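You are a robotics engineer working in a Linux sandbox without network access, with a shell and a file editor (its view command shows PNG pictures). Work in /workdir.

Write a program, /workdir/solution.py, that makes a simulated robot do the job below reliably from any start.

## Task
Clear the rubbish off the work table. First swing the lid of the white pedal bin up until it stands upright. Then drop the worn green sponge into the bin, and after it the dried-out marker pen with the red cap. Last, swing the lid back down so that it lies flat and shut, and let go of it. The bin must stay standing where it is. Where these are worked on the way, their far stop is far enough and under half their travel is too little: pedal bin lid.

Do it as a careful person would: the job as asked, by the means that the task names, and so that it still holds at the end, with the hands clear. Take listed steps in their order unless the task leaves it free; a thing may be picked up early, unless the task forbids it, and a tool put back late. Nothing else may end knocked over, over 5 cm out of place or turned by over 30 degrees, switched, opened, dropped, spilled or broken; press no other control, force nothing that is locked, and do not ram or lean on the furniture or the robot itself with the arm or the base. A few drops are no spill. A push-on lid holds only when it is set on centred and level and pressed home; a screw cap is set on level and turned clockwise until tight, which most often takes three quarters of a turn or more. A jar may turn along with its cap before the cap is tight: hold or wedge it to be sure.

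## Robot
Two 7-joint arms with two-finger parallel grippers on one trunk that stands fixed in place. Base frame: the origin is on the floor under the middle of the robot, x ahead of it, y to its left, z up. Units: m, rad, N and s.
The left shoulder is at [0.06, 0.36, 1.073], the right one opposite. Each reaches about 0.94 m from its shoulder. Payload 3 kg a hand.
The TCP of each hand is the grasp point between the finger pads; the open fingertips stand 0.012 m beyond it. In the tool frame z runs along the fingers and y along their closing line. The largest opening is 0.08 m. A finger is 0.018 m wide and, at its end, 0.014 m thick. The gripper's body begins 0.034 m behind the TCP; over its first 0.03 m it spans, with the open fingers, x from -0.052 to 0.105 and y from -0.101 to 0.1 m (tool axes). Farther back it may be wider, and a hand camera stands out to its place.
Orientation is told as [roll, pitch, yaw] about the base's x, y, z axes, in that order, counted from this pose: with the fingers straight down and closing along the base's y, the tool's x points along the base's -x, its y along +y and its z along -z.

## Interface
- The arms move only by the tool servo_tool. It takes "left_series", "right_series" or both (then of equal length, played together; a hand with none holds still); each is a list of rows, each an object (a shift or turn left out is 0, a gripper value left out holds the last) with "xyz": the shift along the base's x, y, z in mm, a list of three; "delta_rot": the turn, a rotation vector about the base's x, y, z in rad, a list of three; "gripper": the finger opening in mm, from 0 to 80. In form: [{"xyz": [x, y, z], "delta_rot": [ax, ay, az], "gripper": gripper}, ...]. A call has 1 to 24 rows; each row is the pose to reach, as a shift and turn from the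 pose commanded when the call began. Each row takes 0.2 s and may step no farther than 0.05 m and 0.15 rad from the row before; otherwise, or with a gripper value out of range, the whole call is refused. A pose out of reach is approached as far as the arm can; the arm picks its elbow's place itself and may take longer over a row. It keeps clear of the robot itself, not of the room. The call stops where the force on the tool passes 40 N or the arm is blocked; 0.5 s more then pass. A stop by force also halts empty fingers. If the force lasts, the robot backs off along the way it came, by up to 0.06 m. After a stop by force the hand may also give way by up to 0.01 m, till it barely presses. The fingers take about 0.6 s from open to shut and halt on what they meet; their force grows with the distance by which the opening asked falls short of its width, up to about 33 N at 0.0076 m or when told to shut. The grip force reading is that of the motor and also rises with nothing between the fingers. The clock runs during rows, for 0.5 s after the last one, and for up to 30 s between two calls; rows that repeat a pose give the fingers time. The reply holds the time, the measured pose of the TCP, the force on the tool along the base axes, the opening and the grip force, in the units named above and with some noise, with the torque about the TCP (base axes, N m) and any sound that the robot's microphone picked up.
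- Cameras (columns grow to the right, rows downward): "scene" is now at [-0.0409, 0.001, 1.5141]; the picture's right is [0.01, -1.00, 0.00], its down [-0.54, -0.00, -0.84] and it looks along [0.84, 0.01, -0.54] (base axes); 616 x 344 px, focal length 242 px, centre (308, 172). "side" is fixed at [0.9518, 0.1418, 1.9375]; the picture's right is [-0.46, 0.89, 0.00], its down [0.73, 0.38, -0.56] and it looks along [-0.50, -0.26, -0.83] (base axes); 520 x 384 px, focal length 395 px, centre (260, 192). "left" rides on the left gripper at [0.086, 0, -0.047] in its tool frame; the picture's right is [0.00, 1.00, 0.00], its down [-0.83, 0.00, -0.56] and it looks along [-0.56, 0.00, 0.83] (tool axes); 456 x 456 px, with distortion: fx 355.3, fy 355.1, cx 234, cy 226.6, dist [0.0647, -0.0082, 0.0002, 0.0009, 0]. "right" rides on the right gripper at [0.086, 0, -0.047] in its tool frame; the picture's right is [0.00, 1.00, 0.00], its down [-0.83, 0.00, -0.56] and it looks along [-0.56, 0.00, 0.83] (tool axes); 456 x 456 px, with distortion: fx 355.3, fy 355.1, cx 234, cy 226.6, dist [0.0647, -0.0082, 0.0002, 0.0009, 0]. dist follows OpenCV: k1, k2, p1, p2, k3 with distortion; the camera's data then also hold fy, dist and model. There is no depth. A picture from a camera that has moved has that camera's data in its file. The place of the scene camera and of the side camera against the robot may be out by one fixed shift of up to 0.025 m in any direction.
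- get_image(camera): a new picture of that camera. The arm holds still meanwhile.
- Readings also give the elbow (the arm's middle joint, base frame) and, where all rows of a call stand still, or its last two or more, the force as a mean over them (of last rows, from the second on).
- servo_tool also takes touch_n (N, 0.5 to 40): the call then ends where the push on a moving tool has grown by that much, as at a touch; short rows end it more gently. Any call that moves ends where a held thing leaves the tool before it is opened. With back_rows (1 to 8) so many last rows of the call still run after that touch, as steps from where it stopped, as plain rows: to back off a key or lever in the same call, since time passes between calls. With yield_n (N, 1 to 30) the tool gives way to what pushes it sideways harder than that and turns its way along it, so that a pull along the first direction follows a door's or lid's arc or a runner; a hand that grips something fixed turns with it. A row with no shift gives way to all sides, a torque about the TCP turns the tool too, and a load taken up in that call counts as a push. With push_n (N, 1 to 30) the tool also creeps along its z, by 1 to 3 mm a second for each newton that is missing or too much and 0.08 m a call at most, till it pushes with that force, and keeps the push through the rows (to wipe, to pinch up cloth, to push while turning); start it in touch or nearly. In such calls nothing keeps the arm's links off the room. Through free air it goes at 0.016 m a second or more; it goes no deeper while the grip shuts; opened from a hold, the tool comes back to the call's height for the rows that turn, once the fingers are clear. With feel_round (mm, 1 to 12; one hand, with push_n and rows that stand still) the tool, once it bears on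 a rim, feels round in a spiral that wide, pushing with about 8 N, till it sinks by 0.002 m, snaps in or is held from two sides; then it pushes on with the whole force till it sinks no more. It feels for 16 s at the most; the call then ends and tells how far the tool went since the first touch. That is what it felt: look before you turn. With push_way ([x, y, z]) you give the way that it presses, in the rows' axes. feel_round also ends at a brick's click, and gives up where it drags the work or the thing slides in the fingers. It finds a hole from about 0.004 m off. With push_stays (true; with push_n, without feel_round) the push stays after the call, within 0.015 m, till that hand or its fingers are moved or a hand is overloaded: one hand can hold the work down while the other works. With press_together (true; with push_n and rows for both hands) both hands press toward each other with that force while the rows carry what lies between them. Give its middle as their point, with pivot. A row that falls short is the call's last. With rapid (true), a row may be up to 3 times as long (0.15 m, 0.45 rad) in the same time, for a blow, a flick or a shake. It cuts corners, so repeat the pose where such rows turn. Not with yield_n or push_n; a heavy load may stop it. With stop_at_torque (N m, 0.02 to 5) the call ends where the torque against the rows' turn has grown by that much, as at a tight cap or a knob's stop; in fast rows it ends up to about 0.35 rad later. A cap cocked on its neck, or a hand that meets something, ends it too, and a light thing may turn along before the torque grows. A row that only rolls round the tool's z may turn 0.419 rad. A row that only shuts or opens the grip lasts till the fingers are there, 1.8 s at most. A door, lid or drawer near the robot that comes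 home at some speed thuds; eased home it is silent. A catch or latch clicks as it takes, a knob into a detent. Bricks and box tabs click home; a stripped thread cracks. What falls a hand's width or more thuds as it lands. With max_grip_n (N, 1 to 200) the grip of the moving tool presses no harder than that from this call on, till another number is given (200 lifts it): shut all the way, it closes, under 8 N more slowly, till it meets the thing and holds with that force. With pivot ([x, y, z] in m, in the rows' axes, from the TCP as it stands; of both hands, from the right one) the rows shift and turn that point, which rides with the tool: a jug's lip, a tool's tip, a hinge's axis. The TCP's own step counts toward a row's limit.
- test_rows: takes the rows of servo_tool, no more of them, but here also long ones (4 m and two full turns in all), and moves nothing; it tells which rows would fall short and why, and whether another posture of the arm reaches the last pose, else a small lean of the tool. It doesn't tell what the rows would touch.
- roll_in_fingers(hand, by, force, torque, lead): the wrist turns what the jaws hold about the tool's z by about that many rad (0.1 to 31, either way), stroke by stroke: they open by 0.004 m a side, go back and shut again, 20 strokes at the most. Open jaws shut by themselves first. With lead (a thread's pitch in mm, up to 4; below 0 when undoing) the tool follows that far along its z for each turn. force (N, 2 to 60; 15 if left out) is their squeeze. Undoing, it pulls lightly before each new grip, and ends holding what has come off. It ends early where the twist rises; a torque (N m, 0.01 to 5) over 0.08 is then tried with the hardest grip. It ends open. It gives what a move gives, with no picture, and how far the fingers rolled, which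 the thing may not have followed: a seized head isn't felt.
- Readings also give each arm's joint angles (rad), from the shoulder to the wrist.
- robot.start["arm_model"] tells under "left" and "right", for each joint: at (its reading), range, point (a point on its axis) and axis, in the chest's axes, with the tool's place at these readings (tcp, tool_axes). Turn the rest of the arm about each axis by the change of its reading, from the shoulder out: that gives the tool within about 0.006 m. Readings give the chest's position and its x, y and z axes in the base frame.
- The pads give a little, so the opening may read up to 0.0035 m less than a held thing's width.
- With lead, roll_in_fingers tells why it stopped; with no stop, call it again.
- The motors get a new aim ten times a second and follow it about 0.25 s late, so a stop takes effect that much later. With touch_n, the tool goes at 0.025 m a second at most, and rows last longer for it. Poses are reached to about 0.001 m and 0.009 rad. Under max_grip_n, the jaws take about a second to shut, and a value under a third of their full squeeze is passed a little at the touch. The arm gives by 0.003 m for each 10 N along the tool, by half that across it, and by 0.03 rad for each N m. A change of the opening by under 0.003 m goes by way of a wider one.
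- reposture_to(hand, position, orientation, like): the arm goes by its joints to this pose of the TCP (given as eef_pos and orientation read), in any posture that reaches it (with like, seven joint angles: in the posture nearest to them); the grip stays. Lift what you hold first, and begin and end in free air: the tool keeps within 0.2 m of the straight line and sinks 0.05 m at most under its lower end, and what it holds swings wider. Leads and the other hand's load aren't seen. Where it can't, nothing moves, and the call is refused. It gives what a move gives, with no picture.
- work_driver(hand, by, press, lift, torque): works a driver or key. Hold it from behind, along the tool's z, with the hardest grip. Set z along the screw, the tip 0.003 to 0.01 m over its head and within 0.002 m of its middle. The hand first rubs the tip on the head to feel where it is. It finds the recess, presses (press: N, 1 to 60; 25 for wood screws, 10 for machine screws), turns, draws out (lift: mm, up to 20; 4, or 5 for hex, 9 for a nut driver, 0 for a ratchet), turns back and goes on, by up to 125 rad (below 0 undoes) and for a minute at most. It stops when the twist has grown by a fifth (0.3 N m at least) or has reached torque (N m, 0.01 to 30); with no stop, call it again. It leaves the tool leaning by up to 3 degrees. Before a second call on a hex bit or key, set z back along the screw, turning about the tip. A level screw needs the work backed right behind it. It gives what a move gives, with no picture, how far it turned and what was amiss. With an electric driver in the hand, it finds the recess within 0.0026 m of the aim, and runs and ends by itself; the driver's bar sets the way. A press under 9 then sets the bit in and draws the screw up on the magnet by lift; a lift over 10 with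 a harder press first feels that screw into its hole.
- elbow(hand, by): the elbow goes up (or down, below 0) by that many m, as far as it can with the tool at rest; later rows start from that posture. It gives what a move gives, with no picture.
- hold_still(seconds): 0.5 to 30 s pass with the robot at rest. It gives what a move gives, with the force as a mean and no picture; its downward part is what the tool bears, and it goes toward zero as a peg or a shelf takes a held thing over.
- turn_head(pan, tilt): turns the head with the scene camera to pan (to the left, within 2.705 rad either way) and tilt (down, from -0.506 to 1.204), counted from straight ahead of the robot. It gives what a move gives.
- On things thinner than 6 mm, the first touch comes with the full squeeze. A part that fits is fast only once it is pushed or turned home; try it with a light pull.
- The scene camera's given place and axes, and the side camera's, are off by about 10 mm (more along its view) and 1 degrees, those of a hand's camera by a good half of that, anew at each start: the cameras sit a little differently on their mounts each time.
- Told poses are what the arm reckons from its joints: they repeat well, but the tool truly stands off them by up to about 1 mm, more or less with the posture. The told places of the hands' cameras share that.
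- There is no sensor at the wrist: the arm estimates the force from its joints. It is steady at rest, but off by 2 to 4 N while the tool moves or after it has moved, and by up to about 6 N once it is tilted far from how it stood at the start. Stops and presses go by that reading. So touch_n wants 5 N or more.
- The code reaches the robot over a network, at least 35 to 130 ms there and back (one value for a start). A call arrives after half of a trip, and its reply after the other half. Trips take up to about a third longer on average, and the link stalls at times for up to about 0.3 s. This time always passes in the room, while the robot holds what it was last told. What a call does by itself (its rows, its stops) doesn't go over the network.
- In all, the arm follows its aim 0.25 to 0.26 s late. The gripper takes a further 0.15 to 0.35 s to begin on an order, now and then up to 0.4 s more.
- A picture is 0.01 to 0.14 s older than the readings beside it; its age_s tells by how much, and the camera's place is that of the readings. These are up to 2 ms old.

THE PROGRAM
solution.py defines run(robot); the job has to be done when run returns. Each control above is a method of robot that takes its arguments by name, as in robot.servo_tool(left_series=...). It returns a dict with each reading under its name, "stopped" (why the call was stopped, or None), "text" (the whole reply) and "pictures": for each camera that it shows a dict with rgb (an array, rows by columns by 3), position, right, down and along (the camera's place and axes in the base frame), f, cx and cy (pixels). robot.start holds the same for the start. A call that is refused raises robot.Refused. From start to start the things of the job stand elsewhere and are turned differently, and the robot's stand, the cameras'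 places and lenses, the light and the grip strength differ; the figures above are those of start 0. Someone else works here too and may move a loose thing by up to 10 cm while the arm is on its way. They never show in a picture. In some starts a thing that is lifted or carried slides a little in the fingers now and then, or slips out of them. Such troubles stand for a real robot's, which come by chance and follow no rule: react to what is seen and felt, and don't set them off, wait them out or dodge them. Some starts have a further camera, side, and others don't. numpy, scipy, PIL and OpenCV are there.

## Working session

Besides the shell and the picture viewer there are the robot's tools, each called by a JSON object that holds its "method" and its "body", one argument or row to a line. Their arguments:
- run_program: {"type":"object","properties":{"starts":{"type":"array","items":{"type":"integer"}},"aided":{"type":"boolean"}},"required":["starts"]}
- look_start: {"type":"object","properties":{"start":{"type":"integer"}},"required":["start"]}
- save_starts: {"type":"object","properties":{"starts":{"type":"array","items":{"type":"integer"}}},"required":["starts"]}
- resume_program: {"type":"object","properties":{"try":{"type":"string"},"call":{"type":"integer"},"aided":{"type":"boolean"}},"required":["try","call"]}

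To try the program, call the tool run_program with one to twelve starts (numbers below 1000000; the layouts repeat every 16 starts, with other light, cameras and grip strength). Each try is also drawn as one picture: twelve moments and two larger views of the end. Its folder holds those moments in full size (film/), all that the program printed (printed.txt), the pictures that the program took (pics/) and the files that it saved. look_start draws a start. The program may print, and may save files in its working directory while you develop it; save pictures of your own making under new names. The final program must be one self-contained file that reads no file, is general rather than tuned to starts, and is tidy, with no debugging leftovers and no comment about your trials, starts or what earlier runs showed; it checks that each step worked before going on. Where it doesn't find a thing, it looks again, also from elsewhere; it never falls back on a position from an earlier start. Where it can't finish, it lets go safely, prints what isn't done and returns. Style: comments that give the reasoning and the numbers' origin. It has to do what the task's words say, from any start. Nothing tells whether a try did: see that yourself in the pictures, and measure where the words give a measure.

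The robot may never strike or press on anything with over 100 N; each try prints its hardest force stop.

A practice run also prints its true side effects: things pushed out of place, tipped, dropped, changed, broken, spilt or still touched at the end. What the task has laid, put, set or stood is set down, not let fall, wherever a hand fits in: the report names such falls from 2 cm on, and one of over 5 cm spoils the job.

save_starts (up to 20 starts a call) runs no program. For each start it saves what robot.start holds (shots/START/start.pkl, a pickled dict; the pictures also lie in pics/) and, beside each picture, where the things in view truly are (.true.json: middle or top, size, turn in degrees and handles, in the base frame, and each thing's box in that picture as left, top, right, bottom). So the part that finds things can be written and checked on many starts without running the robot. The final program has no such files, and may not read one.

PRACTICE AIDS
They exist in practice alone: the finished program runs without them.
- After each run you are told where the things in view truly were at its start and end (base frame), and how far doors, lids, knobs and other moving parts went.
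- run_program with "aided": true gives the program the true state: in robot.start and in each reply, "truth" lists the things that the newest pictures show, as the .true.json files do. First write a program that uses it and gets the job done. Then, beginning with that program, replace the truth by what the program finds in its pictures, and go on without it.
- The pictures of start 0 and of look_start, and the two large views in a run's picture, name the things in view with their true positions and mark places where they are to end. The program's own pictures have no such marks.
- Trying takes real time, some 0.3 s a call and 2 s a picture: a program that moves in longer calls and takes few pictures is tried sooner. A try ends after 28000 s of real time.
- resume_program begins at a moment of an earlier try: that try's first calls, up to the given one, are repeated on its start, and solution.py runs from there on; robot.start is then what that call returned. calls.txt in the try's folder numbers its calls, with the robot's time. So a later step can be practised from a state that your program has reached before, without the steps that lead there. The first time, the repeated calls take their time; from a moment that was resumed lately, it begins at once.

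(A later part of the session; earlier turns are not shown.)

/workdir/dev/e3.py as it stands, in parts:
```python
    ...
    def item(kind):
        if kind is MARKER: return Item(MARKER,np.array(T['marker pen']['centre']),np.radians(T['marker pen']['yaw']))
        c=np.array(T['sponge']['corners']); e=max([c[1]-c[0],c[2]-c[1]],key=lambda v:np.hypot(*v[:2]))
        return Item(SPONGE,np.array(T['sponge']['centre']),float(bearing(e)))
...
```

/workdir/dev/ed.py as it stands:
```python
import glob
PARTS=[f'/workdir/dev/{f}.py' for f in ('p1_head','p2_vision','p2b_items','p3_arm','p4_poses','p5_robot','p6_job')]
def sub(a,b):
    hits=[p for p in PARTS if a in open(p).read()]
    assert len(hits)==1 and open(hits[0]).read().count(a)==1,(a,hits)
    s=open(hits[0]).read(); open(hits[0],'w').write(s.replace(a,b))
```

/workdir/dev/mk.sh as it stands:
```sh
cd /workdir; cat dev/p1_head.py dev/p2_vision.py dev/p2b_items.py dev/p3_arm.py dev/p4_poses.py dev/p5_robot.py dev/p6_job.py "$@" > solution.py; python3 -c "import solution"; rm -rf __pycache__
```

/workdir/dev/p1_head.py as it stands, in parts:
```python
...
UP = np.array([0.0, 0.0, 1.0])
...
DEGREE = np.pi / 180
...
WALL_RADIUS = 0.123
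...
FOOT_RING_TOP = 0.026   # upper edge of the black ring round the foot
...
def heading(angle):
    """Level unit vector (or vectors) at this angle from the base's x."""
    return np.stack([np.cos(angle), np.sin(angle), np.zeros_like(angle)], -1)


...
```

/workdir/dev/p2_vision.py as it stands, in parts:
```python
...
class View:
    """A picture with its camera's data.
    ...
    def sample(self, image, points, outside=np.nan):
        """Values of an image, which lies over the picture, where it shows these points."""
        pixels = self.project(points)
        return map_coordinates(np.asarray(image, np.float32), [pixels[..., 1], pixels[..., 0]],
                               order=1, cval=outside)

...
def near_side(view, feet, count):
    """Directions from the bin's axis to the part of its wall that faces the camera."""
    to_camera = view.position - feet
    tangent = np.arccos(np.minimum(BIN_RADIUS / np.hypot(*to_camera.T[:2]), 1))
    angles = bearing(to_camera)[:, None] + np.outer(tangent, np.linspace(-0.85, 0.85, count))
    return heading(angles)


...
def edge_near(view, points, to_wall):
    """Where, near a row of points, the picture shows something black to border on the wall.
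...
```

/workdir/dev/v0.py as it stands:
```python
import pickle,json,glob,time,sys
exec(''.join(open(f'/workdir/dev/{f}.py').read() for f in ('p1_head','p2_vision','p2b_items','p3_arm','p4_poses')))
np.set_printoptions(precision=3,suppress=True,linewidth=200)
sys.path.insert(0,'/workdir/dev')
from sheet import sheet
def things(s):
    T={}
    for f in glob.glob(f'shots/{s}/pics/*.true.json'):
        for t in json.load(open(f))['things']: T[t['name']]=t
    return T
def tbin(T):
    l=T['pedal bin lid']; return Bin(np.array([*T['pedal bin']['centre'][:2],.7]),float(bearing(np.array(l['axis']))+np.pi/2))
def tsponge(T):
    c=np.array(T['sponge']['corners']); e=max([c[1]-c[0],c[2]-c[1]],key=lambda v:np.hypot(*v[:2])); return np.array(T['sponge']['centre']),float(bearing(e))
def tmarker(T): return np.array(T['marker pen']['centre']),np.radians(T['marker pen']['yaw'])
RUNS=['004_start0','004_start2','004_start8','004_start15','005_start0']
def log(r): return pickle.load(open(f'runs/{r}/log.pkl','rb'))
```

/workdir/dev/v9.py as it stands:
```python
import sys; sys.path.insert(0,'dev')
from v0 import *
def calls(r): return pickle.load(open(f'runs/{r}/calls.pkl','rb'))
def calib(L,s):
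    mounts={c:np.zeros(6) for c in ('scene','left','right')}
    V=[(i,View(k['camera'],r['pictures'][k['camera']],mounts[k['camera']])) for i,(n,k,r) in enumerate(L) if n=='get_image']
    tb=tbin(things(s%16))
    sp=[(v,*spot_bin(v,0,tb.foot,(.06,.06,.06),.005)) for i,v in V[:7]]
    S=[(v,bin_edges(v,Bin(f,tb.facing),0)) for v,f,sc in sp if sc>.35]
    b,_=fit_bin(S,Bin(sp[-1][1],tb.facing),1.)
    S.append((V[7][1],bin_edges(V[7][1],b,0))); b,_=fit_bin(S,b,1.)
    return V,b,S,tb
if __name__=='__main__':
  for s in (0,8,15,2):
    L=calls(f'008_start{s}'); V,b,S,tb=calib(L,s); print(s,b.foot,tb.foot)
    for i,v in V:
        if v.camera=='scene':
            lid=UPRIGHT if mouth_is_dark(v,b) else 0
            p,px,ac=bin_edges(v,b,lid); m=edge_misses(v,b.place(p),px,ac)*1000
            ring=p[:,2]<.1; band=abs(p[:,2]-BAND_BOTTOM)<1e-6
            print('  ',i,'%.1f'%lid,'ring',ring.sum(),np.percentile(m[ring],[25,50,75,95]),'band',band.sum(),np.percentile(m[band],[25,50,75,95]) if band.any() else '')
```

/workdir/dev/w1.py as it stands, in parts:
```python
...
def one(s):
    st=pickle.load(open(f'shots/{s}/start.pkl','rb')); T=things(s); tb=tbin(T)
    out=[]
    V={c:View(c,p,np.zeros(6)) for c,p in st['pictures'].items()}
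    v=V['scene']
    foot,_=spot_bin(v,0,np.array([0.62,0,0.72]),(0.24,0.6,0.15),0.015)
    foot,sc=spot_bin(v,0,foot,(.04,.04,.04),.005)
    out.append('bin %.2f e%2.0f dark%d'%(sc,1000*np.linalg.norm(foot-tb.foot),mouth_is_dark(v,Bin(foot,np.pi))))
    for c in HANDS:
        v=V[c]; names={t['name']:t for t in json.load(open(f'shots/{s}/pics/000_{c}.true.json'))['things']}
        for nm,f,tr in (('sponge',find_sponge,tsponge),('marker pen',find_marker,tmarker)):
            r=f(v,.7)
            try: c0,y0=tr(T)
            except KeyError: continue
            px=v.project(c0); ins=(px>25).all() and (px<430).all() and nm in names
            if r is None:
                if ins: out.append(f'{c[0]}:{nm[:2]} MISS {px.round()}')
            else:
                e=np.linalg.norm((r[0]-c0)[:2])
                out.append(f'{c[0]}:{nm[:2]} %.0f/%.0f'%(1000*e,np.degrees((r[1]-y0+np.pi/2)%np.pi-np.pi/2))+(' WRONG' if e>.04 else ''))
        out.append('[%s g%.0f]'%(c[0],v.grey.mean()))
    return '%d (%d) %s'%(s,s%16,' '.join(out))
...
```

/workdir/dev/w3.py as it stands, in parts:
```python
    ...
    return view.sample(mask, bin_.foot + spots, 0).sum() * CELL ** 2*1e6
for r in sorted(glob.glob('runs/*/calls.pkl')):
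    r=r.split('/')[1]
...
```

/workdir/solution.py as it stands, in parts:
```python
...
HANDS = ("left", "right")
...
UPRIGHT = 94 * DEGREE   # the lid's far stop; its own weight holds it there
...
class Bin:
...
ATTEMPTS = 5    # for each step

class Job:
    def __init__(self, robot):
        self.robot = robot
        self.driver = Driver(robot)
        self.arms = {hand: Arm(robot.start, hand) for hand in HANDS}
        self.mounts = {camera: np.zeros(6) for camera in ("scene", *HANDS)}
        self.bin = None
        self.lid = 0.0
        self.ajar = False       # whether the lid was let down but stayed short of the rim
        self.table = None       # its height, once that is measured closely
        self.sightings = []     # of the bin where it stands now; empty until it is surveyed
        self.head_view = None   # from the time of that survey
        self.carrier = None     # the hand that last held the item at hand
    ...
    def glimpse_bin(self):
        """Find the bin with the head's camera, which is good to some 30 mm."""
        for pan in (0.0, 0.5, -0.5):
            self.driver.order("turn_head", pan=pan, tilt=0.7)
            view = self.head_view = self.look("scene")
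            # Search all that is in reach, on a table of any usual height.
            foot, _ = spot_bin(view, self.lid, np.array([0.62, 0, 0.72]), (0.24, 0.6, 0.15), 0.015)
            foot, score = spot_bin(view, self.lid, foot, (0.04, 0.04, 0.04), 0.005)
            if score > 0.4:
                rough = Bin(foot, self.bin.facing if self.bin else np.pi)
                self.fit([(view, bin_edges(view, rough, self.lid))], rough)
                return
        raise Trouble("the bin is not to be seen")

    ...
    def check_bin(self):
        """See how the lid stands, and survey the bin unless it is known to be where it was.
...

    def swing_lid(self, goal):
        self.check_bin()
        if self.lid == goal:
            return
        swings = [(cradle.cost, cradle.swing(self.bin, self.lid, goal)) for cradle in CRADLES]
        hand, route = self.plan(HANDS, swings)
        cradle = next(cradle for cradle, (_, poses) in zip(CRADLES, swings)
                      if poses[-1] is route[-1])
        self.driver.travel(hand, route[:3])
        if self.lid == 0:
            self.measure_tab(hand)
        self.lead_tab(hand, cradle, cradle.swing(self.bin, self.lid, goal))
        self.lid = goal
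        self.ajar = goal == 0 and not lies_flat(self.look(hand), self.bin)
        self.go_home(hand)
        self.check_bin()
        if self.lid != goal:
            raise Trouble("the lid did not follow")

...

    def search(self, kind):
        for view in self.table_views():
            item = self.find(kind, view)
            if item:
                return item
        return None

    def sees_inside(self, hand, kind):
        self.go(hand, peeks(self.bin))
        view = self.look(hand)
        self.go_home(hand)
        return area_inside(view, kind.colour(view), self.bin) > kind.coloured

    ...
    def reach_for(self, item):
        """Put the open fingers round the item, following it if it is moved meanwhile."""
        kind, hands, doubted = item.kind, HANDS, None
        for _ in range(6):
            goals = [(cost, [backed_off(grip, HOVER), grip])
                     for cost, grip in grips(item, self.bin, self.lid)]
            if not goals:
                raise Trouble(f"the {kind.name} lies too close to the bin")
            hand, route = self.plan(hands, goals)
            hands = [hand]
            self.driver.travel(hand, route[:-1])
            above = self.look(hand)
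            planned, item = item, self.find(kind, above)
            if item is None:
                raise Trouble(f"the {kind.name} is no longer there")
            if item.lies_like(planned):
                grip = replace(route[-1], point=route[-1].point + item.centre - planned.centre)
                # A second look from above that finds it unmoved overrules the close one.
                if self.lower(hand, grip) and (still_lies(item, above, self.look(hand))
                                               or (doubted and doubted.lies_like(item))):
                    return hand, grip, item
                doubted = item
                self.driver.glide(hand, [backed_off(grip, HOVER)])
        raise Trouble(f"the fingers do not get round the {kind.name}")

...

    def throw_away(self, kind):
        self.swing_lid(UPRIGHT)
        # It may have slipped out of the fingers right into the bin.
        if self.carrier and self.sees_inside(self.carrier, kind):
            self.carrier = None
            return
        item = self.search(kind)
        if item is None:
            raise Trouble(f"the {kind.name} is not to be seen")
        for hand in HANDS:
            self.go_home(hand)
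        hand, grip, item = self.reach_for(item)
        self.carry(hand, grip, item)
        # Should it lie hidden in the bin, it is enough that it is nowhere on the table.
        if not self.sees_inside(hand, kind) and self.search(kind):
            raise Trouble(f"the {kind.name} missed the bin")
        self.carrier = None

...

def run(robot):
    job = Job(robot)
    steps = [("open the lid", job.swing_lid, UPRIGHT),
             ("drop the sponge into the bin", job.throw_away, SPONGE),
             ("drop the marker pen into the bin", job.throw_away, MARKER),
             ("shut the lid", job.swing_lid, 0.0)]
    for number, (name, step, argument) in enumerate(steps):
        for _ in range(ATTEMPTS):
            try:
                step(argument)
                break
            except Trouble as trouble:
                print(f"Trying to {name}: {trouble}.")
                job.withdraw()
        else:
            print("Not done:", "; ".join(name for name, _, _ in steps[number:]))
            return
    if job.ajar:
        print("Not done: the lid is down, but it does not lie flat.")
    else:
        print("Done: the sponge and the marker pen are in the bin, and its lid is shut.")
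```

```bash
cd /workdir && sed -i -e :a -e '/^\n*$/{$d;N;ba' -e '}' dev/p1_head.py && cat > dev/w5.py <<'E'
import sys; sys.path.insert(0,'dev')
from v9 import *
def ratio(view,bin_):
    mouth = view.sample(view.grey, bin_.mouth + 0.07 * heading(np.arange(0, 360, 15) * DEGREE))
    outward = near_side(view, bin_.foot[None], 9)[0]
    wall = view.sample(view.grey, bin_.foot + WALL_RADIUS * outward + 0.25 * UP)
    return np.median(mouth)/np.median(wall)
for r in sorted(glob.glob('runs/*/calls.pkl')):
    r=r.split('/')[1]
    if r[:3] not in ('008','009','012','019'): continue
    s=int(r.split('start')[1]); L=calls(r); b=tbin(things(s%16))
    V=[View('scene',x['pictures']['scene'],np.zeros(6)) for n,k,x in L if n=='get_image' and k['camera']=='scene']
    def frac(e,view):
        ring = b.foot + WALL_RADIUS * near_side(view, b.foot[None], 40)[0] + FOOT_RING_TOP * UP
        before, _, seen = edge_near(e, ring, UP); now, _, still_seen = edge_near(view, ring, UP)
        return np.sum(seen & still_seen & (np.linalg.norm(now - before, axis=1) < 1))/seen.sum()
    print(r,' '.join('%.2f'%ratio(v,b) for v in V),'| ring',' '.join('%.2f'%frac(V[0],v) for v in V[1:]))
print(np.sort([ratio(View('scene',pickle.load(open(f'shots/{s}/start.pkl','rb'))['pictures']['scene'],np.zeros(6)),tbin(things(s))) for s in range(1000,1040)]))
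E
python3 dev/w5.py
```

```text
008_start0 1.56 0.33 0.33 0.32 0.32 0.33 1.95 | ring 1.00 0.97 1.00 1.00 1.00 1.00
008_start15 1.56 0.18 0.19 0.19 0.19 1.57 | ring 1.00 1.00 1.00 1.00 1.00
008_start2 1.60 0.18 0.19 0.18 0.19 0.18 0.19 0.19 1.82 1.79 1.81 | ring 1.00 1.00 1.00 1.00 1.00 1.00 1.00 1.00 1.00 1.00
008_start8 1.53 0.19 0.19 0.20 0.20 1.64 | ring 1.00 1.00 1.00 1.00 1.00
009_start1 1.69 0.20 0.20 0.20 0.21 1.79 | ring 1.00 1.00 1.00 1.00 1.00
009_start3 1.45 0.22 0.22 0.22 0.22 1.68 | ring 1.00 1.00 1.00 1.00 1.00
009_start4 1.80 0.24 0.22 0.24 0.24 1.90 | ring 1.00 1.00 1.00 1.00 1.00
009_start5 1.47 0.24 0.23 0.23 0.23 0.23 1.63 | ring 1.00 1.00 1.00 1.00 1.00 1.00
009_start6 1.60 0.29 0.29 0.28 0.29 1.76 1.76 | ring 0.97 0.97 0.97 0.97 1.00 0.97
009_start7 1.59 0.19 0.18 0.18 0.17 1.76 1.75 | ring 1.00 1.00 1.00 1.00 1.00 1.00
012_start10 1.60 0.27 0.26 0.26 0.26 1.78 | ring 1.00 1.00 1.00 1.00 1.00
012_start11 1.36 0.26 0.25 0.25 0.25 1.56 | ring 0.95 0.95 0.95 0.97 0.97
012_start12 1.65 0.27 0.27 0.29 0.28 1.85 | ring 0.85 0.82 0.82 0.85 0.85
012_start13 1.56 0.15 0.16 0.16 0.16 1.52 | ring 1.00 1.00 1.00 1.00 1.00
012_start14 1.59 0.21 0.22 0.22 0.22 1.65 | ring 0.97 0.97 1.00 1.00 0.97
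012_start9 1.50 0.24 0.25 0.24 0.25 1.73 | ring 1.00 1.00 1.00 1.00 0.95
019_start16 1.59 0.23 0.24 0.23 0.23 0.24 1.89 | ring 1.00 1.00 1.00 1.00 1.00 1.00
019_start23 1.50 0.23 0.23 0.22 0.22 1.80 | ring 1.00 1.00 1.00 1.00 1.00
019_start26 1.43 0.18 0.19 0.18 0.19 1.69 | ring 0.95 0.95 0.95 0.95 0.95
019_start28 1.57 0.25 0.24 0.23 0.25 1.93 | ring 0.97 1.00 0.97 1.00 0.97
[1.357 1.389 1.39  1.458 1.47  1.486 1.489 1.493 1.499 1.509 1.512 1.523 1.526 1.532 1.538 1.542 1.547 1.547 1.548 1.557 1.563 1.588 1.606 1.628 1.629 1.629 1.631 1.639 1.672 1.678 1.686 1.688 1.695
 1.732 1.736 1.773 1.784 1.802 1.805 1.873]
```

```bash
cd /workdir && python3 - <<'E'
import sys; sys.path.insert(0,'/workdir/dev')
from ed import *
sub('''class Job:
    def __init__(self, robot):
''','''class Job:
    """The steps of the job. Each one looks at the state first, so it can be tried again."""

    def __init__(self, robot):
''')
sub('''            if score > 0.4:
                rough = Bin(foot, self.bin.facing if self.bin else np.pi)
''','''            if score > 0.4:
                # The facing hardly matters for the rings. The survey measures it afterwards.
                rough = Bin(foot, self.bin.facing if self.bin else np.pi)
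''')
sub('''    def swing_lid(self, goal):
        self.check_bin()
''','''    def swing_lid(self, goal):
        """Bring the lid to this angle, with the hand and the cradle that rehearse best."""
        self.check_bin()
''')
sub('''    def search(self, kind):
        for view''','''    def search(self, kind):
        """The item from the first view that shows it on the table, or None."""
        for view''')
sub('''    def sees_inside(self, hand, kind):
''','''    def sees_inside(self, hand, kind):
        """Look down into the bin, and tell whether such an item is in it."""
''')
sub('''        """Put the open fingers round the item, following it if it is moved meanwhile."""
        kind, hands, doubted = item.kind, HANDS, None
        for _ in range(6):
''','''        """Put the open fingers round the item, following it if it is moved meanwhile.

        It is checked from above and again between the fingers. Gives the hand, its pose and
        the item as last seen.
        """
        kind, hands, doubted = item.kind, HANDS, None
        for _ in range(ATTEMPTS + 1):   # the first round may only correct the distant view
''')
sub('''    def throw_away(self, kind):
        self.swing_lid(UPRIGHT)
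''','''    def throw_away(self, kind):
        """Take an item from the table to the open bin, and make sure that it is inside."""
        self.swing_lid(UPRIGHT)
''')
sub('''def run(robot):
    job = Job(robot)
''','''def run(robot):
    """Do the steps in their order, and go on only when one is seen to have worked."""
    job = Job(robot)
''')
sub('''                option = x''','') if False else None
E
sh dev/mk.sh; awk 'length>99{print FILENAME": "FNR": "length}' solution.py; grep -n -i -E '\b(run|runs|start|starts|trial|tries|debug|earlier|pickle|open\()' solution.py | head -40; cp solution.py dev/final_a.py
```

```text
316:def stands_there(bin_, earlier, view):
319:    before, _, seen = edge_near(earlier, ring, UP)
408:        # From the cap's middle, the barrel runs from 25 to 102 mm and the plug on to 111 mm.
418:def still_lies(item, earlier, view):
419:    """Whether a view shows the item's body in its earlier colours rather than in the table's.
430:    now, table = tints(view, body), np.nanmedian(tints(earlier, round_it), axis=0)
431:    lead = np.linalg.norm(now - table, axis=1) - np.linalg.norm(now - tints(earlier, body), axis=1)
494:    def __init__(self, start, hand):
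495:        model = start["arm_model"][hand]
496:        chest = np.array(start["chest position"])
497:        chest_axes = np.array(start["chest axes"])
601:def ways_between(start, end, bin_):
614:    spin = turn_between(start.axes, end.axes)
615:    thirds = [Pose(start.point + part * (end.point - start.point), turn(part * spin) @ start.axes)
617:    level = max(start.point[2], end.point[2])
625:        (0.1, [via(start, level), via(end, level)]),
626:        (0.2, [via(start, over_rim), via(end, over_rim)]),
627:        (0.3, [via(pose, over_rim, step_back(pose, over_rim)) for pose in (start, end)]),
629:               for pose in (start, end)]),
630:        (0.7, [via(pose, over_lid, 0.0, leaning @ plumb(pose)) for pose in (start, end)]),
632:               for pose in (start, end)]),
634:        (2.0, [via(start, level, step_back(start, level)), in_front]),
675:    A hand that turned with the lid all the way would run out of joint range. So it slants
827:        self.readings = robot.start
856:        # Six rows and the pause after them give the fingers 1.7 s, enough for a slow start.
906:        self.arms = {hand: Arm(robot.start, hand) for hand in HANDS}
1202:def run(robot):
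```

{"method": "run_program", "body": {
  "starts": [32,33,34,35,36,37,38,39,40,41,42,43]
}}

```text
start 32: the program ran to its end; ended at 220 s after 124 calls; force stops 0; side effects: none; picture: runs/022_start32/film.png
truly, at the start (base frame, m): pedal bin lid middle [0.599, -0.05, 1.063], turned to -0.0 degrees (shut 0.0, open 94.0); sponge middle [0.545, -0.48, 0.716]; pedal bin middle [0.6, -0.05, 0.872], turned -90.0 degrees; marker pen middle [0.595, 0.188, 0.709], turned -147.0 degrees
truly, at the end (base frame, m): pedal bin lid middle [0.599, -0.05, 1.063], turned to -0.0 degrees (shut 0.0, open 94.0); sponge middle [0.598, -0.05, 0.74]; pedal bin middle [0.6, -0.05, 0.872], turned -90.0 degrees; marker pen middle [0.632, 0.016, 0.734], turned 166.0 degrees
truly, parts that move: pedal bin lid turns from 0 (shut) to 94 (open) degrees: -0 at the start, -0 to 94 on the way, -0 at the end; pedal turns from 0 (shut) to 6 (open) degrees: -0 at the start, -0 to -0 on the way, -0 at the end; kitchen scale tare button slides from 0 (shut) to 2 (open) mm: -0 at the start, -0 to -0 on the way, -0 at the end
Done: the sponge and the marker pen are in the bin, and its lid is shut.

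start 33: the program ran to its end; ended at 199 s after 123 calls; force stops 0; side effects: none; picture: runs/022_start33/film.png
truly, at the start (base frame, m): pedal bin lid middle [0.599, 0.0, 1.063], turned to -0.0 degrees (shut 0.0, open 94.0); sponge middle [0.559, -0.299, 0.716]; pedal bin middle [0.6, 0.0, 0.872], turned -90.0 degrees; marker pen middle [0.584, 0.28, 0.709], turned 146.0 degrees
truly, at the end (base frame, m): pedal bin lid middle [0.6, 0.0, 1.063], turned to -0.0 degrees (shut 0.0, open 94.0); sponge middle [0.599, -0.012, 0.74]; pedal bin middle [0.601, 0.0, 0.872], turned -90.0 degrees; marker pen middle [0.597, 0.014, 0.764], turned 144.0 degrees
truly, parts that move: pedal bin lid turns from 0 (shut) to 94 (open) degrees: -0 at the start, -0 to 94 on the way, -0 at the end; pedal turns from 0 (shut) to 6 (open) degrees: -0 at the start, -0 to -0 on the way, -0 at the end; kitchen scale tare button slides from 0 (shut) to 2 (open) mm: -0 at the start, -0 to -0 on the way, -0 at the end
Done: the sponge and the marker pen are in the bin, and its lid is shut.

start 34: the program ran to its end; ended at 221 s after 124 calls; force stops 0; side effects: none; picture: runs/022_start34/film.png
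truly, at the start (base frame, m): pedal bin lid middle [0.599, 0.05, 1.063], turned to -0.0 degrees (shut 0.0, open 94.0); sponge middle [0.678, -0.162, 0.716]; pedal bin middle [0.6, 0.05, 0.872], turned -90.0 degrees; marker pen middle [0.615, 0.352, 0.709], turned -15.0 degrees
truly, at the end (base frame, m): pedal bin lid middle [0.599, 0.05, 1.063], turned to -0.0 degrees (shut 0.0, open 94.0); sponge middle [0.539, -0.004, 0.771]; pedal bin middle [0.6, 0.05, 0.872], turned -90.0 degrees; marker pen middle [0.593, 0.086, 0.732], turned 2.0 degrees
truly, parts that move: pedal bin lid turns from 0 (shut) to 94 (open) degrees: -0 at the start, -0 to 94 on the way, -0 at the end; pedal turns from 0 (shut) to 6 (open) degrees: -0 at the start, -0 to -0 on the way, -0 at the end; kitchen scale tare button slides from 0 (shut) to 2 (open) mm: -0 at the start, -0 to -0 on the way, -0 at the end
Done: the sponge and the marker pen are in the bin, and its lid is shut.

start 35: the program ran to its end; ended at 222 s after 125 calls; force stops 0; side effects: none; picture: runs/022_start35/film.png
truly, at the start (base frame, m): pedal bin lid middle [0.599, -0.05, 1.063], turned to -0.0 degrees (shut 0.0, open 94.0); sponge middle [0.586, -0.383, 0.716]; pedal bin middle [0.6, -0.05, 0.872], turned -90.0 degrees; marker pen middle [0.526, 0.246, 0.709], turned -171.0 degrees
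truly, at the end (base frame, m): pedal bin lid middle [0.599, -0.05, 1.063], turned to -0.0 degrees (shut 0.0, open 94.0); sponge middle [0.616, -0.068, 0.74]; pedal bin middle [0.6, -0.05, 0.872], turned -90.0 degrees; marker pen middle [0.567, -0.02, 0.732], turned -177.0 degrees
truly, parts that move: pedal bin lid turns from 0 (shut) to 94 (open) degrees: -0 at the start, -0 to 94 on the way, -0 at the end; pedal turns from 0 (shut) to 6 (open) degrees: -0 at the start, -0 to -0 on the way, -0 at the end; kitchen scale tare button slides from 0 (shut) to 2 (open) mm: -0 at the start, -0 to -0 on the way, -0 at the end
Done: the sponge and the marker pen are in the bin, and its lid is shut.

start 36: the program ran to its end; ended at 216 s after 128 calls; force stops 0; side effects: none; picture: runs/022_start36/film.png
truly, at the start (base frame, m): pedal bin lid middle [0.568, -0.086, 1.063], turned to -0.0 degrees (shut 0.0, open 94.0); sponge middle [0.689, -0.362, 0.716]; pedal bin middle [0.569, -0.086, 0.872], turned -88.0 degrees; marker pen middle [0.509, 0.155, 0.709], turned -72.0 degrees
truly, at the end (base frame, m): pedal bin lid middle [0.568, -0.086, 1.063], turned to -0.0 degrees (shut 0.0, open 94.0); sponge middle [0.554, -0.095, 0.74]; pedal bin middle [0.569, -0.086, 0.872], turned -87.0 degrees; marker pen middle [0.561, -0.08, 0.765], turned -40.0 degrees
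truly, parts that move: pedal bin lid turns from 0 (shut) to 94 (open) degrees: -0 at the start, -0 to 94 on the way, -0 at the end; pedal turns from 0 (shut) to 6 (open) degrees: -0 at the start, -0 to -0 on the way, -0 at the end; kitchen scale tare button slides from 0 (shut) to 2 (open) mm: -0 at the start, -0 to -0 on the way, -0 at the end
Done: the sponge and the marker pen are in the bin, and its lid is shut.

start 37: the program ran to its end; ended at 245 s after 139 calls; force stops 0; side effects: none; picture: runs/022_start37/film.png
truly, at the start (base frame, m): pedal bin lid middle [0.599, -0.05, 1.063], turned to -0.0 degrees (shut 0.0, open 94.0); sponge middle [0.59, -0.393, 0.716]; pedal bin middle [0.6, -0.05, 0.872], turned -90.0 degrees; marker pen middle [0.642, 0.143, 0.709], turned 138.0 degrees
truly, at the end (base frame, m): pedal bin lid middle [0.599, -0.05, 1.063], turned to -0.0 degrees (shut 0.0, open 94.0); sponge middle [0.602, -0.05, 0.74]; pedal bin middle [0.6, -0.05, 0.872], turned -90.0 degrees; marker pen middle [0.584, 0.012, 0.732], turned 168.0 degrees
truly, parts that move: pedal bin lid turns from 0 (shut) to 94 (open) degrees: -0 at the start, -0 to 94 on the way, -0 at the end; pedal turns from 0 (shut) to 6 (open) degrees: -0 at the start, -0 to -0 on the way, -0 at the end; kitchen scale tare button slides from 0 (shut) to 2 (open) mm: -0 at the start, -0 to -0 on the way, -0 at the end
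Done: the sponge and the marker pen are in the bin, and its lid is shut.

start 38: the program ran to its end; ended at 214 s after 125 calls; force stops 0; side effects: none; picture: runs/022_start38/film.png
truly, at the start (base frame, m): pedal bin lid middle [0.649, -0.05, 1.063], turned to -0.0 degrees (shut 0.0, open 94.0); sponge middle [0.692, -0.263, 0.716]; pedal bin middle [0.65, -0.05, 0.872], turned -90.0 degrees; marker pen middle [0.757, 0.217, 0.709], turned -164.0 degrees
truly, at the end (base frame, m): pedal bin lid middle [0.649, -0.05, 1.063], turned to -0.0 degrees (shut 0.0, open 94.0); sponge middle [0.693, -0.005, 0.74]; pedal bin middle [0.65, -0.05, 0.872], turned -90.0 degrees; marker pen middle [0.647, -0.052, 0.734], turned 150.0 degrees
truly, parts that move: pedal bin lid turns from 0 (shut) to 94 (open) degrees: -0 at the start, -0 to 94 on the way, -0 at the end; pedal turns from 0 (shut) to 6 (open) degrees: -0 at the start, -0 to -0 on the way, -0 at the end; kitchen scale tare button slides from 0 (shut) to 2 (open) mm: -0 at the start, -0 to -0 on the way, -0 at the end
Done: the sponge and the marker pen are in the bin, and its lid is shut.

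start 39: the program ran to its end; ended at 235 s after 137 calls; force stops 2, the hardest at 40 N; side effects: none; picture: runs/022_start39/film.png
truly, at the start (base frame, m): pedal bin lid middle [0.599, -0.1, 1.063], turned to -0.0 degrees (shut 0.0, open 94.0); sponge middle [0.528, -0.365, 0.716]; pedal bin middle [0.6, -0.1, 0.872], turned -90.0 degrees; marker pen middle [0.558, 0.131, 0.709], turned 104.0 degrees
truly, at the end (base frame, m): pedal bin lid middle [0.599, -0.1, 1.063], turned to -0.0 degrees (shut 0.0, open 94.0); sponge middle [0.614, -0.106, 0.74]; pedal bin middle [0.6, -0.1, 0.872], turned -90.0 degrees; marker pen middle [0.515, -0.107, 0.733], turned 95.0 degrees
truly, parts that move: pedal bin lid turns from 0 (shut) to 94 (open) degrees: -0 at the start, -0 to 94 on the way, -0 at the end; pedal turns from 0 (shut) to 6 (open) degrees: -0 at the start, -0 to -0 on the way, -0 at the end; kitchen scale tare button slides from 0 (shut) to 2 (open) mm: -0 at the start, -0 to -0 on the way, -0 at the end
Trying to drop the marker pen into the bin: the marker pen is no longer there.
Done: the sponge and the marker pen are in the bin, and its lid is shut.

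start 40: the program ran to its end; ended at 267 s after 156 calls; force stops 0; side effects: none; picture: runs/022_start40/film.png
truly, at the start (base frame, m): pedal bin lid middle [0.577, -0.107, 1.063], turned to -0.0 degrees (shut 0.0, open 94.0); sponge middle [0.662, -0.557, 0.716]; pedal bin middle [0.577, -0.108, 0.872], turned -174.0 degrees; marker pen middle [0.658, 0.106, 0.709], turned 28.0 degrees
truly, at the end (base frame, m): pedal bin lid middle [0.577, -0.107, 1.063], turned to -0.0 degrees (shut 0.0, open 94.0); sponge middle [0.593, -0.115, 0.74]; pedal bin middle [0.577, -0.108, 0.872], turned -174.0 degrees; marker pen middle [0.625, -0.057, 0.734], turned -48.0 degrees
truly, parts that move: pedal bin lid turns from 0 (shut) to 94 (open) degrees: -0 at the start, -0 to 94 on the way, -0 at the end; pedal turns from 0 (shut) to 6 (open) degrees: -0 at the start, -0 to -0 on the way, -0 at the end; kitchen scale tare button slides from 0 (shut) to 2 (open) mm: -0 at the start, -0 to -0 on the way, -0 at the end
Trying to drop the marker pen into the bin: servo_tool was stopped: stopped in row 11 (left hand): the held thing left the tool; the commanded pose is now the measured one.
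Done: the sponge and the marker pen are in the bin, and its lid is shut.

start 41: the program ran to its end; ended at 211 s after 124 calls; force stops 0; side effects: none; picture: runs/022_start41/film.png
truly, at the start (base frame, m): pedal bin lid middle [0.599, 0.0, 1.063], turned to -0.0 degrees (shut 0.0, open 94.0); sponge middle [0.621, -0.466, 0.716]; pedal bin middle [0.6, 0.0, 0.872], turned -90.0 degrees; marker pen middle [0.696, 0.293, 0.709], turned 94.0 degrees
truly, at the end (base frame, m): pedal bin lid middle [0.599, 0.0, 1.063], turned to -0.0 degrees (shut 0.0, open 94.0); sponge middle [0.629, -0.021, 0.74]; pedal bin middle [0.6, 0.0, 0.872], turned -90.0 degrees; marker pen middle [0.565, 0.016, 0.754], turned 127.0 degrees
truly, parts that move: pedal bin lid turns from 0 (shut) to 94 (open) degrees: -0 at the start, -0 to 94 on the way, -0 at the end; pedal turns from 0 (shut) to 6 (open) degrees: -0 at the start, -0 to -0 on the way, -0 at the end; kitchen scale tare button slides from 0 (shut) to 2 (open) mm: -0 at the start, -0 to -0 on the way, -0 at the end
Done: the sponge and the marker pen are in the bin, and its lid is shut.

start 42: the program ran to its end; ended at 226 s after 126 calls; force stops 0; side effects: none; picture: runs/022_start42/film.png
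truly, at the start (base frame, m): pedal bin lid middle [0.649, 0.0, 1.063], turned to -0.0 degrees (shut 0.0, open 94.0); sponge middle [0.656, -0.199, 0.716]; pedal bin middle [0.65, 0.0, 0.872], turned -90.0 degrees; marker pen middle [0.685, 0.219, 0.709], turned -54.0 degrees
truly, at the end (base frame, m): pedal bin lid middle [0.649, 0.0, 1.063], turned to -0.0 degrees (shut 0.0, open 94.0); sponge middle [0.679, -0.042, 0.757]; pedal bin middle [0.65, 0.0, 0.872], turned -90.0 degrees; marker pen middle [0.587, 0.027, 0.734], turned -127.0 degrees
truly, parts that move: pedal bin lid turns from 0 (shut) to 94 (open) degrees: -0 at the start, -0 to 94 on the way, -0 at the end; pedal turns from 0 (shut) to 6 (open) degrees: -0 at the start, -0 to -0 on the way, -0 at the end; kitchen scale tare button slides from 0 (shut) to 2 (open) mm: -0 at the start, -0 to -0 on the way, -0 at the end
Done: the sponge and the marker pen are in the bin, and its lid is shut.

start 43: the program ran to its end; ended at 211 s after 123 calls; force stops 0; side effects: none; picture: runs/022_start43/film.png
truly, at the start (base frame, m): pedal bin lid middle [0.599, 0.0, 1.063], turned to -0.0 degrees (shut 0.0, open 94.0); sponge middle [0.637, -0.248, 0.716]; pedal bin middle [0.6, 0.0, 0.872], turned -90.0 degrees; marker pen middle [0.524, 0.214, 0.709], turned -179.0 degrees
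truly, at the end (base frame, m): pedal bin lid middle [0.599, 0.0, 1.063], turned to -0.0 degrees (shut 0.0, open 94.0); sponge middle [0.599, -0.004, 0.74]; pedal bin middle [0.6, 0.0, 0.872], turned -90.0 degrees; marker pen middle [0.603, 0.085, 0.733], turned 180.0 degrees
truly, parts that move: pedal bin lid turns from 0 (shut) to 94 (open) degrees: -0 at the start, -0 to 94 on the way, -0 at the end; pedal turns from 0 (shut) to 6 (open) degrees: -0 at the start, -0 to -0 on the way, -0 at the end; kitchen scale tare button slides from 0 (shut) to 2 (open) mm: -0 at the start, -0 to -0 on the way, -0 at the end
Done: the sponge and the marker pen are in the bin, and its lid is shut.
```

```bash
cd /workdir && ls runs/022_start39 runs/022_start39/pics | head -80; sed -n 80,115p runs/022_start39/calls.txt | cut -c1-260
```

```text
runs/022_start39:
calls.txt
film
film.png
pics
printed.txt
solution.py

runs/022_start39/pics:
000_left.json
000_left.png
000_right.json
000_right.png
000_scene.json
000_scene.png
000_side.json
000_side.png
002_scene.json
002_scene.png
015_left.json
015_left.png
020_left.json
020_left.png
025_left.json
025_left.png
035_right.json
035_right.png
040_right.json
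040_right.png
045_right.json
045_right.png
055_right.json
055_right.png
073_scene.json
073_scene.png
074_scene.json
074_scene.png
075_left.json
075_left.png
076_right.json
076_right.png
081_right.json
081_right.png
084_right.json
084_right.png
099_right.json
099_right.png
104_scene.json
104_scene.png
105_left.json
105_left.png
110_left.json
110_left.png
117_left.json
117_left.png
121_scene.json
121_scene.png
122_left.json
122_left.png
126_left.json
126_left.png
129_left.json
129_left.png
143_left.json
143_left.png
147_scene.json
147_scene.png
161_right.json
161_right.png
166_scene.json
166_scene.png
80 127.7 s servo_tool
81 129.9 s servo_tool
82 132.1 s servo_tool
83 132.2 s get_image
84 132.3 s get_image
85 135.7 s servo_tool
86 137.5 s servo_tool
87 139.3 s servo_tool
88 139.4 s get_image
89 144.2 s servo_tool
90 145.4 s servo_tool
91 146.6 s servo_tool
92 147.3 s servo_tool
93 148.1 s servo_tool
94 148.2 s get_image
95 150.2 s servo_tool
96 152.0 s servo_tool
97 153.8 s servo_tool
98 153.9 s get_image
99 154.0 s get_image
100 156.8 s servo_tool
101 158.6 s servo_tool
102 160.6 s servo_tool
103 160.7 s get_image
104 165.4 s servo_tool
105 165.5 s get_image
106 167.5 s servo_tool
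107 170.1 s servo_tool
108 171.9 s servo_tool
109 174.8 s servo_tool
110 177.2 s servo_tool
111 178.1 s servo_tool
112 179.3 s servo_tool
113 181.7 s servo_tool
114 183.8 s servo_tool
115 185.8 s servo_tool
```

View /workdir/runs/022_start39/film.png

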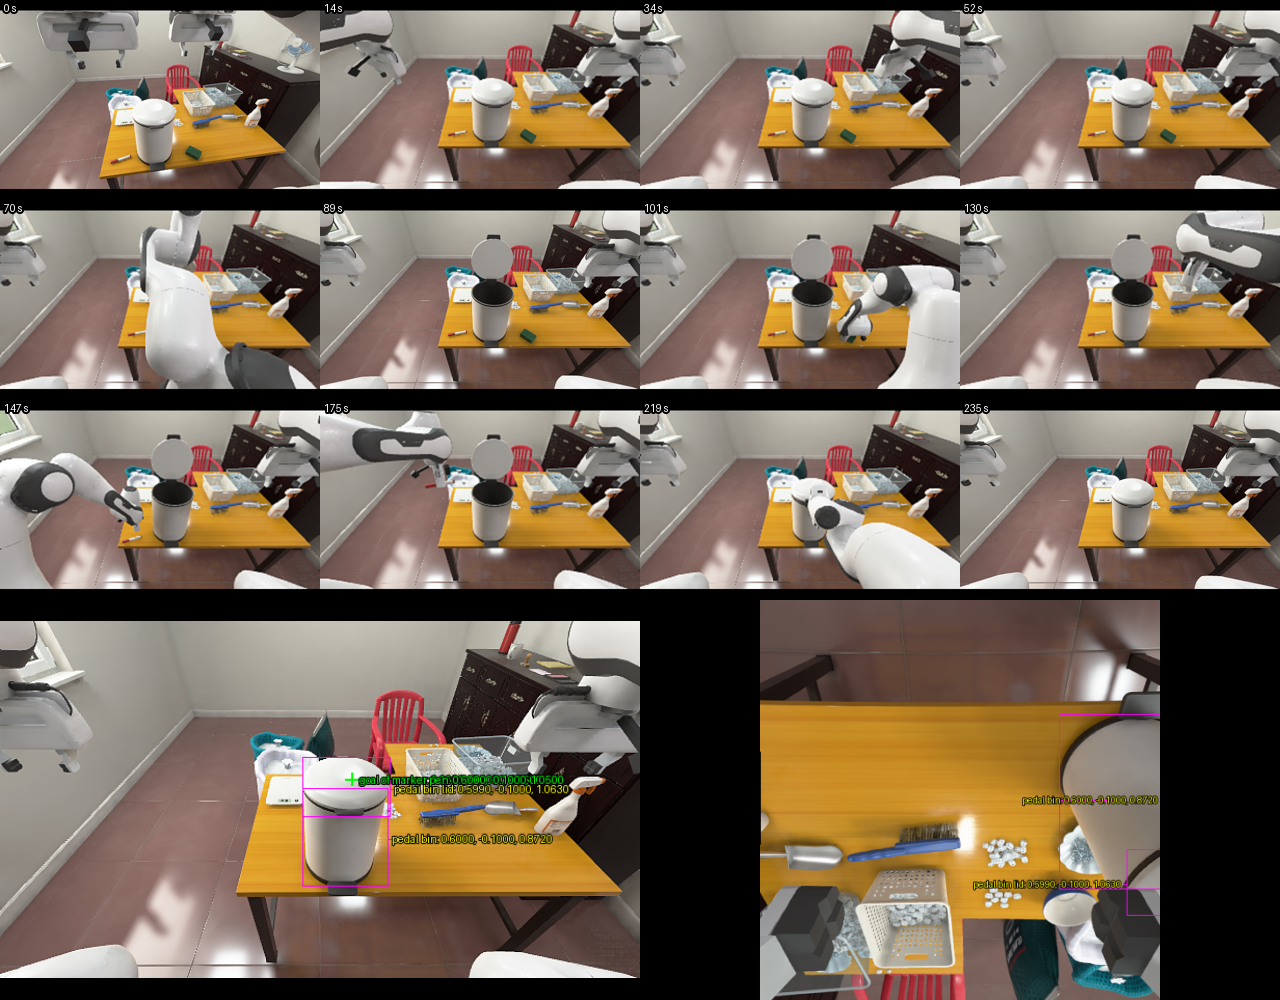

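```bash
cd /workdir && python3 - <<'E'
import cv2,numpy as np
ims=[cv2.imread(f'runs/022_start39/pics/{n}_left.png') for n in ('105','110','117','122','126','129')]
cv2.imwrite('/tmp/a.png',cv2.resize(np.vstack([np.hstack(ims[:3]),np.hstack(ims[3:])]),None,fx=.8,fy=.8))
E
sh dev/mk.sh dev/dbg.py
```

```text
(no output)
```

View /tmp/a.png

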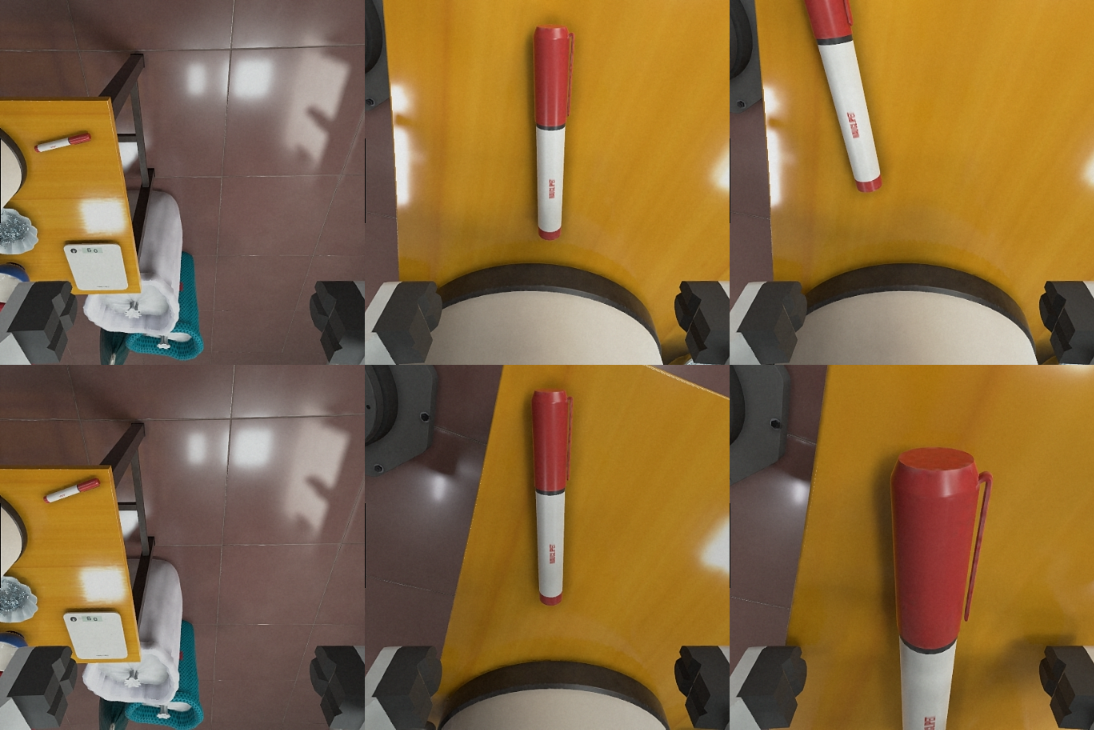

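{"method": "run_program", "body": {
  "starts": [39]
}}

```text
start 39: the program ran to its end; ended at 218 s after 122 calls; force stops 0; side effects: none; picture: runs/023_start39/film.png
truly, at the start (base frame, m): pedal bin lid middle [0.599, -0.1, 1.063], turned to -0.0 degrees (shut 0.0, open 94.0); sponge middle [0.528, -0.365, 0.716]; pedal bin middle [0.6, -0.1, 0.872], turned -90.0 degrees; marker pen middle [0.558, 0.131, 0.709], turned 104.0 degrees
truly, at the end (base frame, m): pedal bin lid middle [0.599, -0.1, 1.063], turned to -0.0 degrees (shut 0.0, open 94.0); sponge middle [0.604, -0.094, 0.74]; pedal bin middle [0.6, -0.1, 0.872], turned -90.0 degrees; marker pen middle [0.59, -0.109, 0.766], turned 149.0 degrees
truly, parts that move: pedal bin lid turns from 0 (shut) to 94 (open) degrees: -0 at the start, -0 to 94 on the way, -0 at the end; pedal turns from 0 (shut) to 6 (open) degrees: -0 at the start, -0 to -0 on the way, -0 at the end; kitchen scale tare button slides from 0 (shut) to 2 (open) mm: -0 at the start, -0 to -0 on the way, -0 at the end
  [45] fit_bin [ 0.6007 -0.0998  0.6997] 180.4 1.00
  [61] find sponge r [ 0.5298 -0.3629] 47
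  [65] find sponge r [ 0.5297 -0.3647] 46
   [75 t=123] servo_tool ['heard: thud'] 
  [84] find marker l [0.5584 0.1305] 285
  [84] best_route 2.31 top 1.42
  [88] find marker l [0.5561 0.1294] 284
   [98 t=166] servo_tool ['heard: thud'] 
  [106] best_route 2.19 top 1.33
Done: the sponge and the marker pen are in the bin, and its lid is shut.
```

```bash
cd /workdir && cat > solution.py <<'E'
def run(robot):
    print('\n'.join(l[:260] for l in robot.start['text'].split('\n') if l.startswith(('left_eef','left_contact','left_wrist','left_open','t:','stopped','heard','left_orient')) or 'stop' in l))
    robot.get_image(camera='left'); robot.get_image(camera='side')
E
```

```text
(no output)
```

{"method": "resume_program", "body": {
  "try": "022_start39",
  "call": 89
}}

```text
start 39: the program ran to its end; ended at 144 s after 2 calls; force stops 1, the hardest at 40 N; side effects: marker is still touched; picture: runs/024_start39/film.png
truly, at the start (base frame, m): pedal bin lid middle [0.599, -0.1, 1.063], turned to -0.0 degrees (shut 0.0, open 94.0); sponge middle [0.528, -0.365, 0.716]; pedal bin middle [0.6, -0.1, 0.872], turned -90.0 degrees; marker pen middle [0.558, 0.131, 0.709], turned 104.0 degrees
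truly, at the end (base frame, m): pedal bin lid middle [0.748, -0.1, 1.174], turned to 94.0 degrees (shut 0.0, open 94.0); pedal bin middle [0.6, -0.1, 0.872], turned -90.0 degrees; marker pen middle [0.507, 0.163, 0.709], turned 109.0 degrees; pedal middle [0.45, -0.1, 0.739], turned to -0.0 degrees (shut 0.0, open 6.0); second spring dish middle [0.82, -0.1, 0.714], turned -90.0 degrees; kitchen scale middle [1.0, 0.13, 0.709], turned -90.0 degrees
truly, parts that move: pedal bin lid turns from 0 (shut) to 94 (open) degrees: -0 at the start, -0 to 94 on the way, 94 at the end; pedal turns from 0 (shut) to 6 (open) degrees: -0 at the start, -0 to -0 on the way, -0 at the end; kitchen scale tare button slides from 0 (shut) to 2 (open) mm: -0 at the start, -0 to -0 on the way, -0 at the end
t: 144.2
left_eef_pos: [0.5578, 0.1295, 0.7286]
left_orientation: [-0.007, 0.002, -1.313]
left_contact_force: [-0.1, -0.3, 3.1]
left_wrist_torque: [0.25, 0.03, 0.19]
left_opening: 0.08
stops so far: 1, the hardest at 40 N
stopped in row 11 (left hand): the force on the tool changed by as much as was asked; the commanded pose now lies on the row's line, as far along as the tool got
```

{"method": "resume_program", "body": {
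  "try": "022_start39",
  "call": 90
}}

```text
start 39: the program ran to its end; ended at 146 s after 2 calls; force stops 0; side effects: none; picture: runs/025_start39/film.png
truly, at the start (base frame, m): pedal bin lid middle [0.599, -0.1, 1.063], turned to -0.0 degrees (shut 0.0, open 94.0); sponge middle [0.528, -0.365, 0.716]; pedal bin middle [0.6, -0.1, 0.872], turned -90.0 degrees; marker pen middle [0.558, 0.131, 0.709], turned 104.0 degrees
truly, at the end (base frame, m): pedal bin lid middle [0.748, -0.1, 1.174], turned to 94.0 degrees (shut 0.0, open 94.0); pedal bin middle [0.6, -0.1, 0.872], turned -90.0 degrees; marker pen middle [0.508, 0.163, 0.709], turned 109.0 degrees; pedal middle [0.45, -0.1, 0.739], turned to -0.0 degrees (shut 0.0, open 6.0); coil spring middle [0.777, -0.093, 0.706], turned 32.0 degrees; coil spring middle [0.789, -0.099, 0.706], turned -33.0 degrees; second spring dish middle [0.82, -0.1, 0.714], turned -90.0 degrees
truly, parts that move: pedal bin lid turns from 0 (shut) to 94 (open) degrees: -0 at the start, -0 to 94 on the way, 94 at the end; pedal turns from 0 (shut) to 6 (open) degrees: -0 at the start, -0 to -0 on the way, -0 at the end
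t: 145.4
left_eef_pos: [0.5547, 0.1297, 0.815]
left_orientation: [0.005, -0.003, -1.311]
left_contact_force: [1.1, 0.0, -0.9]
left_wrist_torque: [-0.17, 0.15, -0.02]
left_opening: 0.08
stops so far: 1, the hardest at 40 N
```

{"method": "resume_program", "body": {
  "try": "022_start39",
  "call": 104
}}

```text
start 39: the program ran to its end; ended at 166 s after 2 calls; force stops 0; side effects: none; picture: runs/026_start39/film.png
truly, at the start (base frame, m): pedal bin lid middle [0.599, -0.1, 1.063], turned to -0.0 degrees (shut 0.0, open 94.0); sponge middle [0.528, -0.365, 0.716]; pedal bin middle [0.6, -0.1, 0.872], turned -90.0 degrees; marker pen middle [0.558, 0.131, 0.709], turned 104.0 degrees
truly, at the end (base frame, m): pedal bin lid middle [0.748, -0.1, 1.174], turned to 94.0 degrees (shut 0.0, open 94.0); pedal bin middle [0.6, -0.1, 0.872], turned -90.0 degrees; marker pen middle [0.508, 0.163, 0.709], turned 109.0 degrees; pedal middle [0.45, -0.1, 0.739], turned to -0.0 degrees (shut 0.0, open 6.0); second spring dish middle [0.82, -0.1, 0.714], turned -90.0 degrees
truly, parts that move: pedal bin lid turns from 0 (shut) to 94 (open) degrees: -0 at the start, -0 to 94 on the way, 94 at the end; pedal turns from 0 (shut) to 6 (open) degrees: -0 at the start, -0 to -0 on the way, -0 at the end
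t: 165.4
left_eef_pos: [0.5053, 0.1612, 0.7165]
left_orientation: [0.002, -0.002, -1.217]
left_contact_force: [-0.3, -0.9, 1.3]
left_wrist_torque: [0.07, -0.2, 0.21]
left_opening: 0.08
stops so far: 1, the hardest at 40 N
```

{"method": "resume_program", "body": {
  "try": "022_start39",
  "call": 106
}}

```text
start 39: the program ran to its end; ended at 168 s after 2 calls; force stops 1, the hardest at 40 N; side effects: none; picture: runs/027_start39/film.png
truly, at the start (base frame, m): pedal bin lid middle [0.599, -0.1, 1.063], turned to -0.0 degrees (shut 0.0, open 94.0); sponge middle [0.528, -0.365, 0.716]; pedal bin middle [0.6, -0.1, 0.872], turned -90.0 degrees; marker pen middle [0.558, 0.131, 0.709], turned 104.0 degrees
truly, at the end (base frame, m): pedal bin lid middle [0.748, -0.1, 1.174], turned to 94.0 degrees (shut 0.0, open 94.0); pedal bin middle [0.6, -0.1, 0.872], turned -90.0 degrees; marker pen middle [0.508, 0.163, 0.709], turned 109.0 degrees; pedal middle [0.45, -0.1, 0.739], turned to -0.0 degrees (shut 0.0, open 6.0); second spring dish middle [0.82, -0.1, 0.714], turned -90.0 degrees
truly, parts that move: pedal bin lid turns from 0 (shut) to 94 (open) degrees: -0 at the start, -0 to 94 on the way, 94 at the end; pedal turns from 0 (shut) to 6 (open) degrees: -0 at the start, -0 to -0 on the way, -0 at the end
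t: 167.5
left_eef_pos: [0.5057, 0.1612, 0.7123]
left_orientation: [0.002, 0.0, -1.217]
left_contact_force: [-0.3, -0.5, 2.2]
left_wrist_torque: [0.11, 0.06, 0.04]
left_opening: 0.08
stops so far: 2, the hardest at 40 N
stopped in row 7 (left hand): the force on the tool passed its limit at 40 N (the readings are from after the stop); the commanded pose is now the measured one
```

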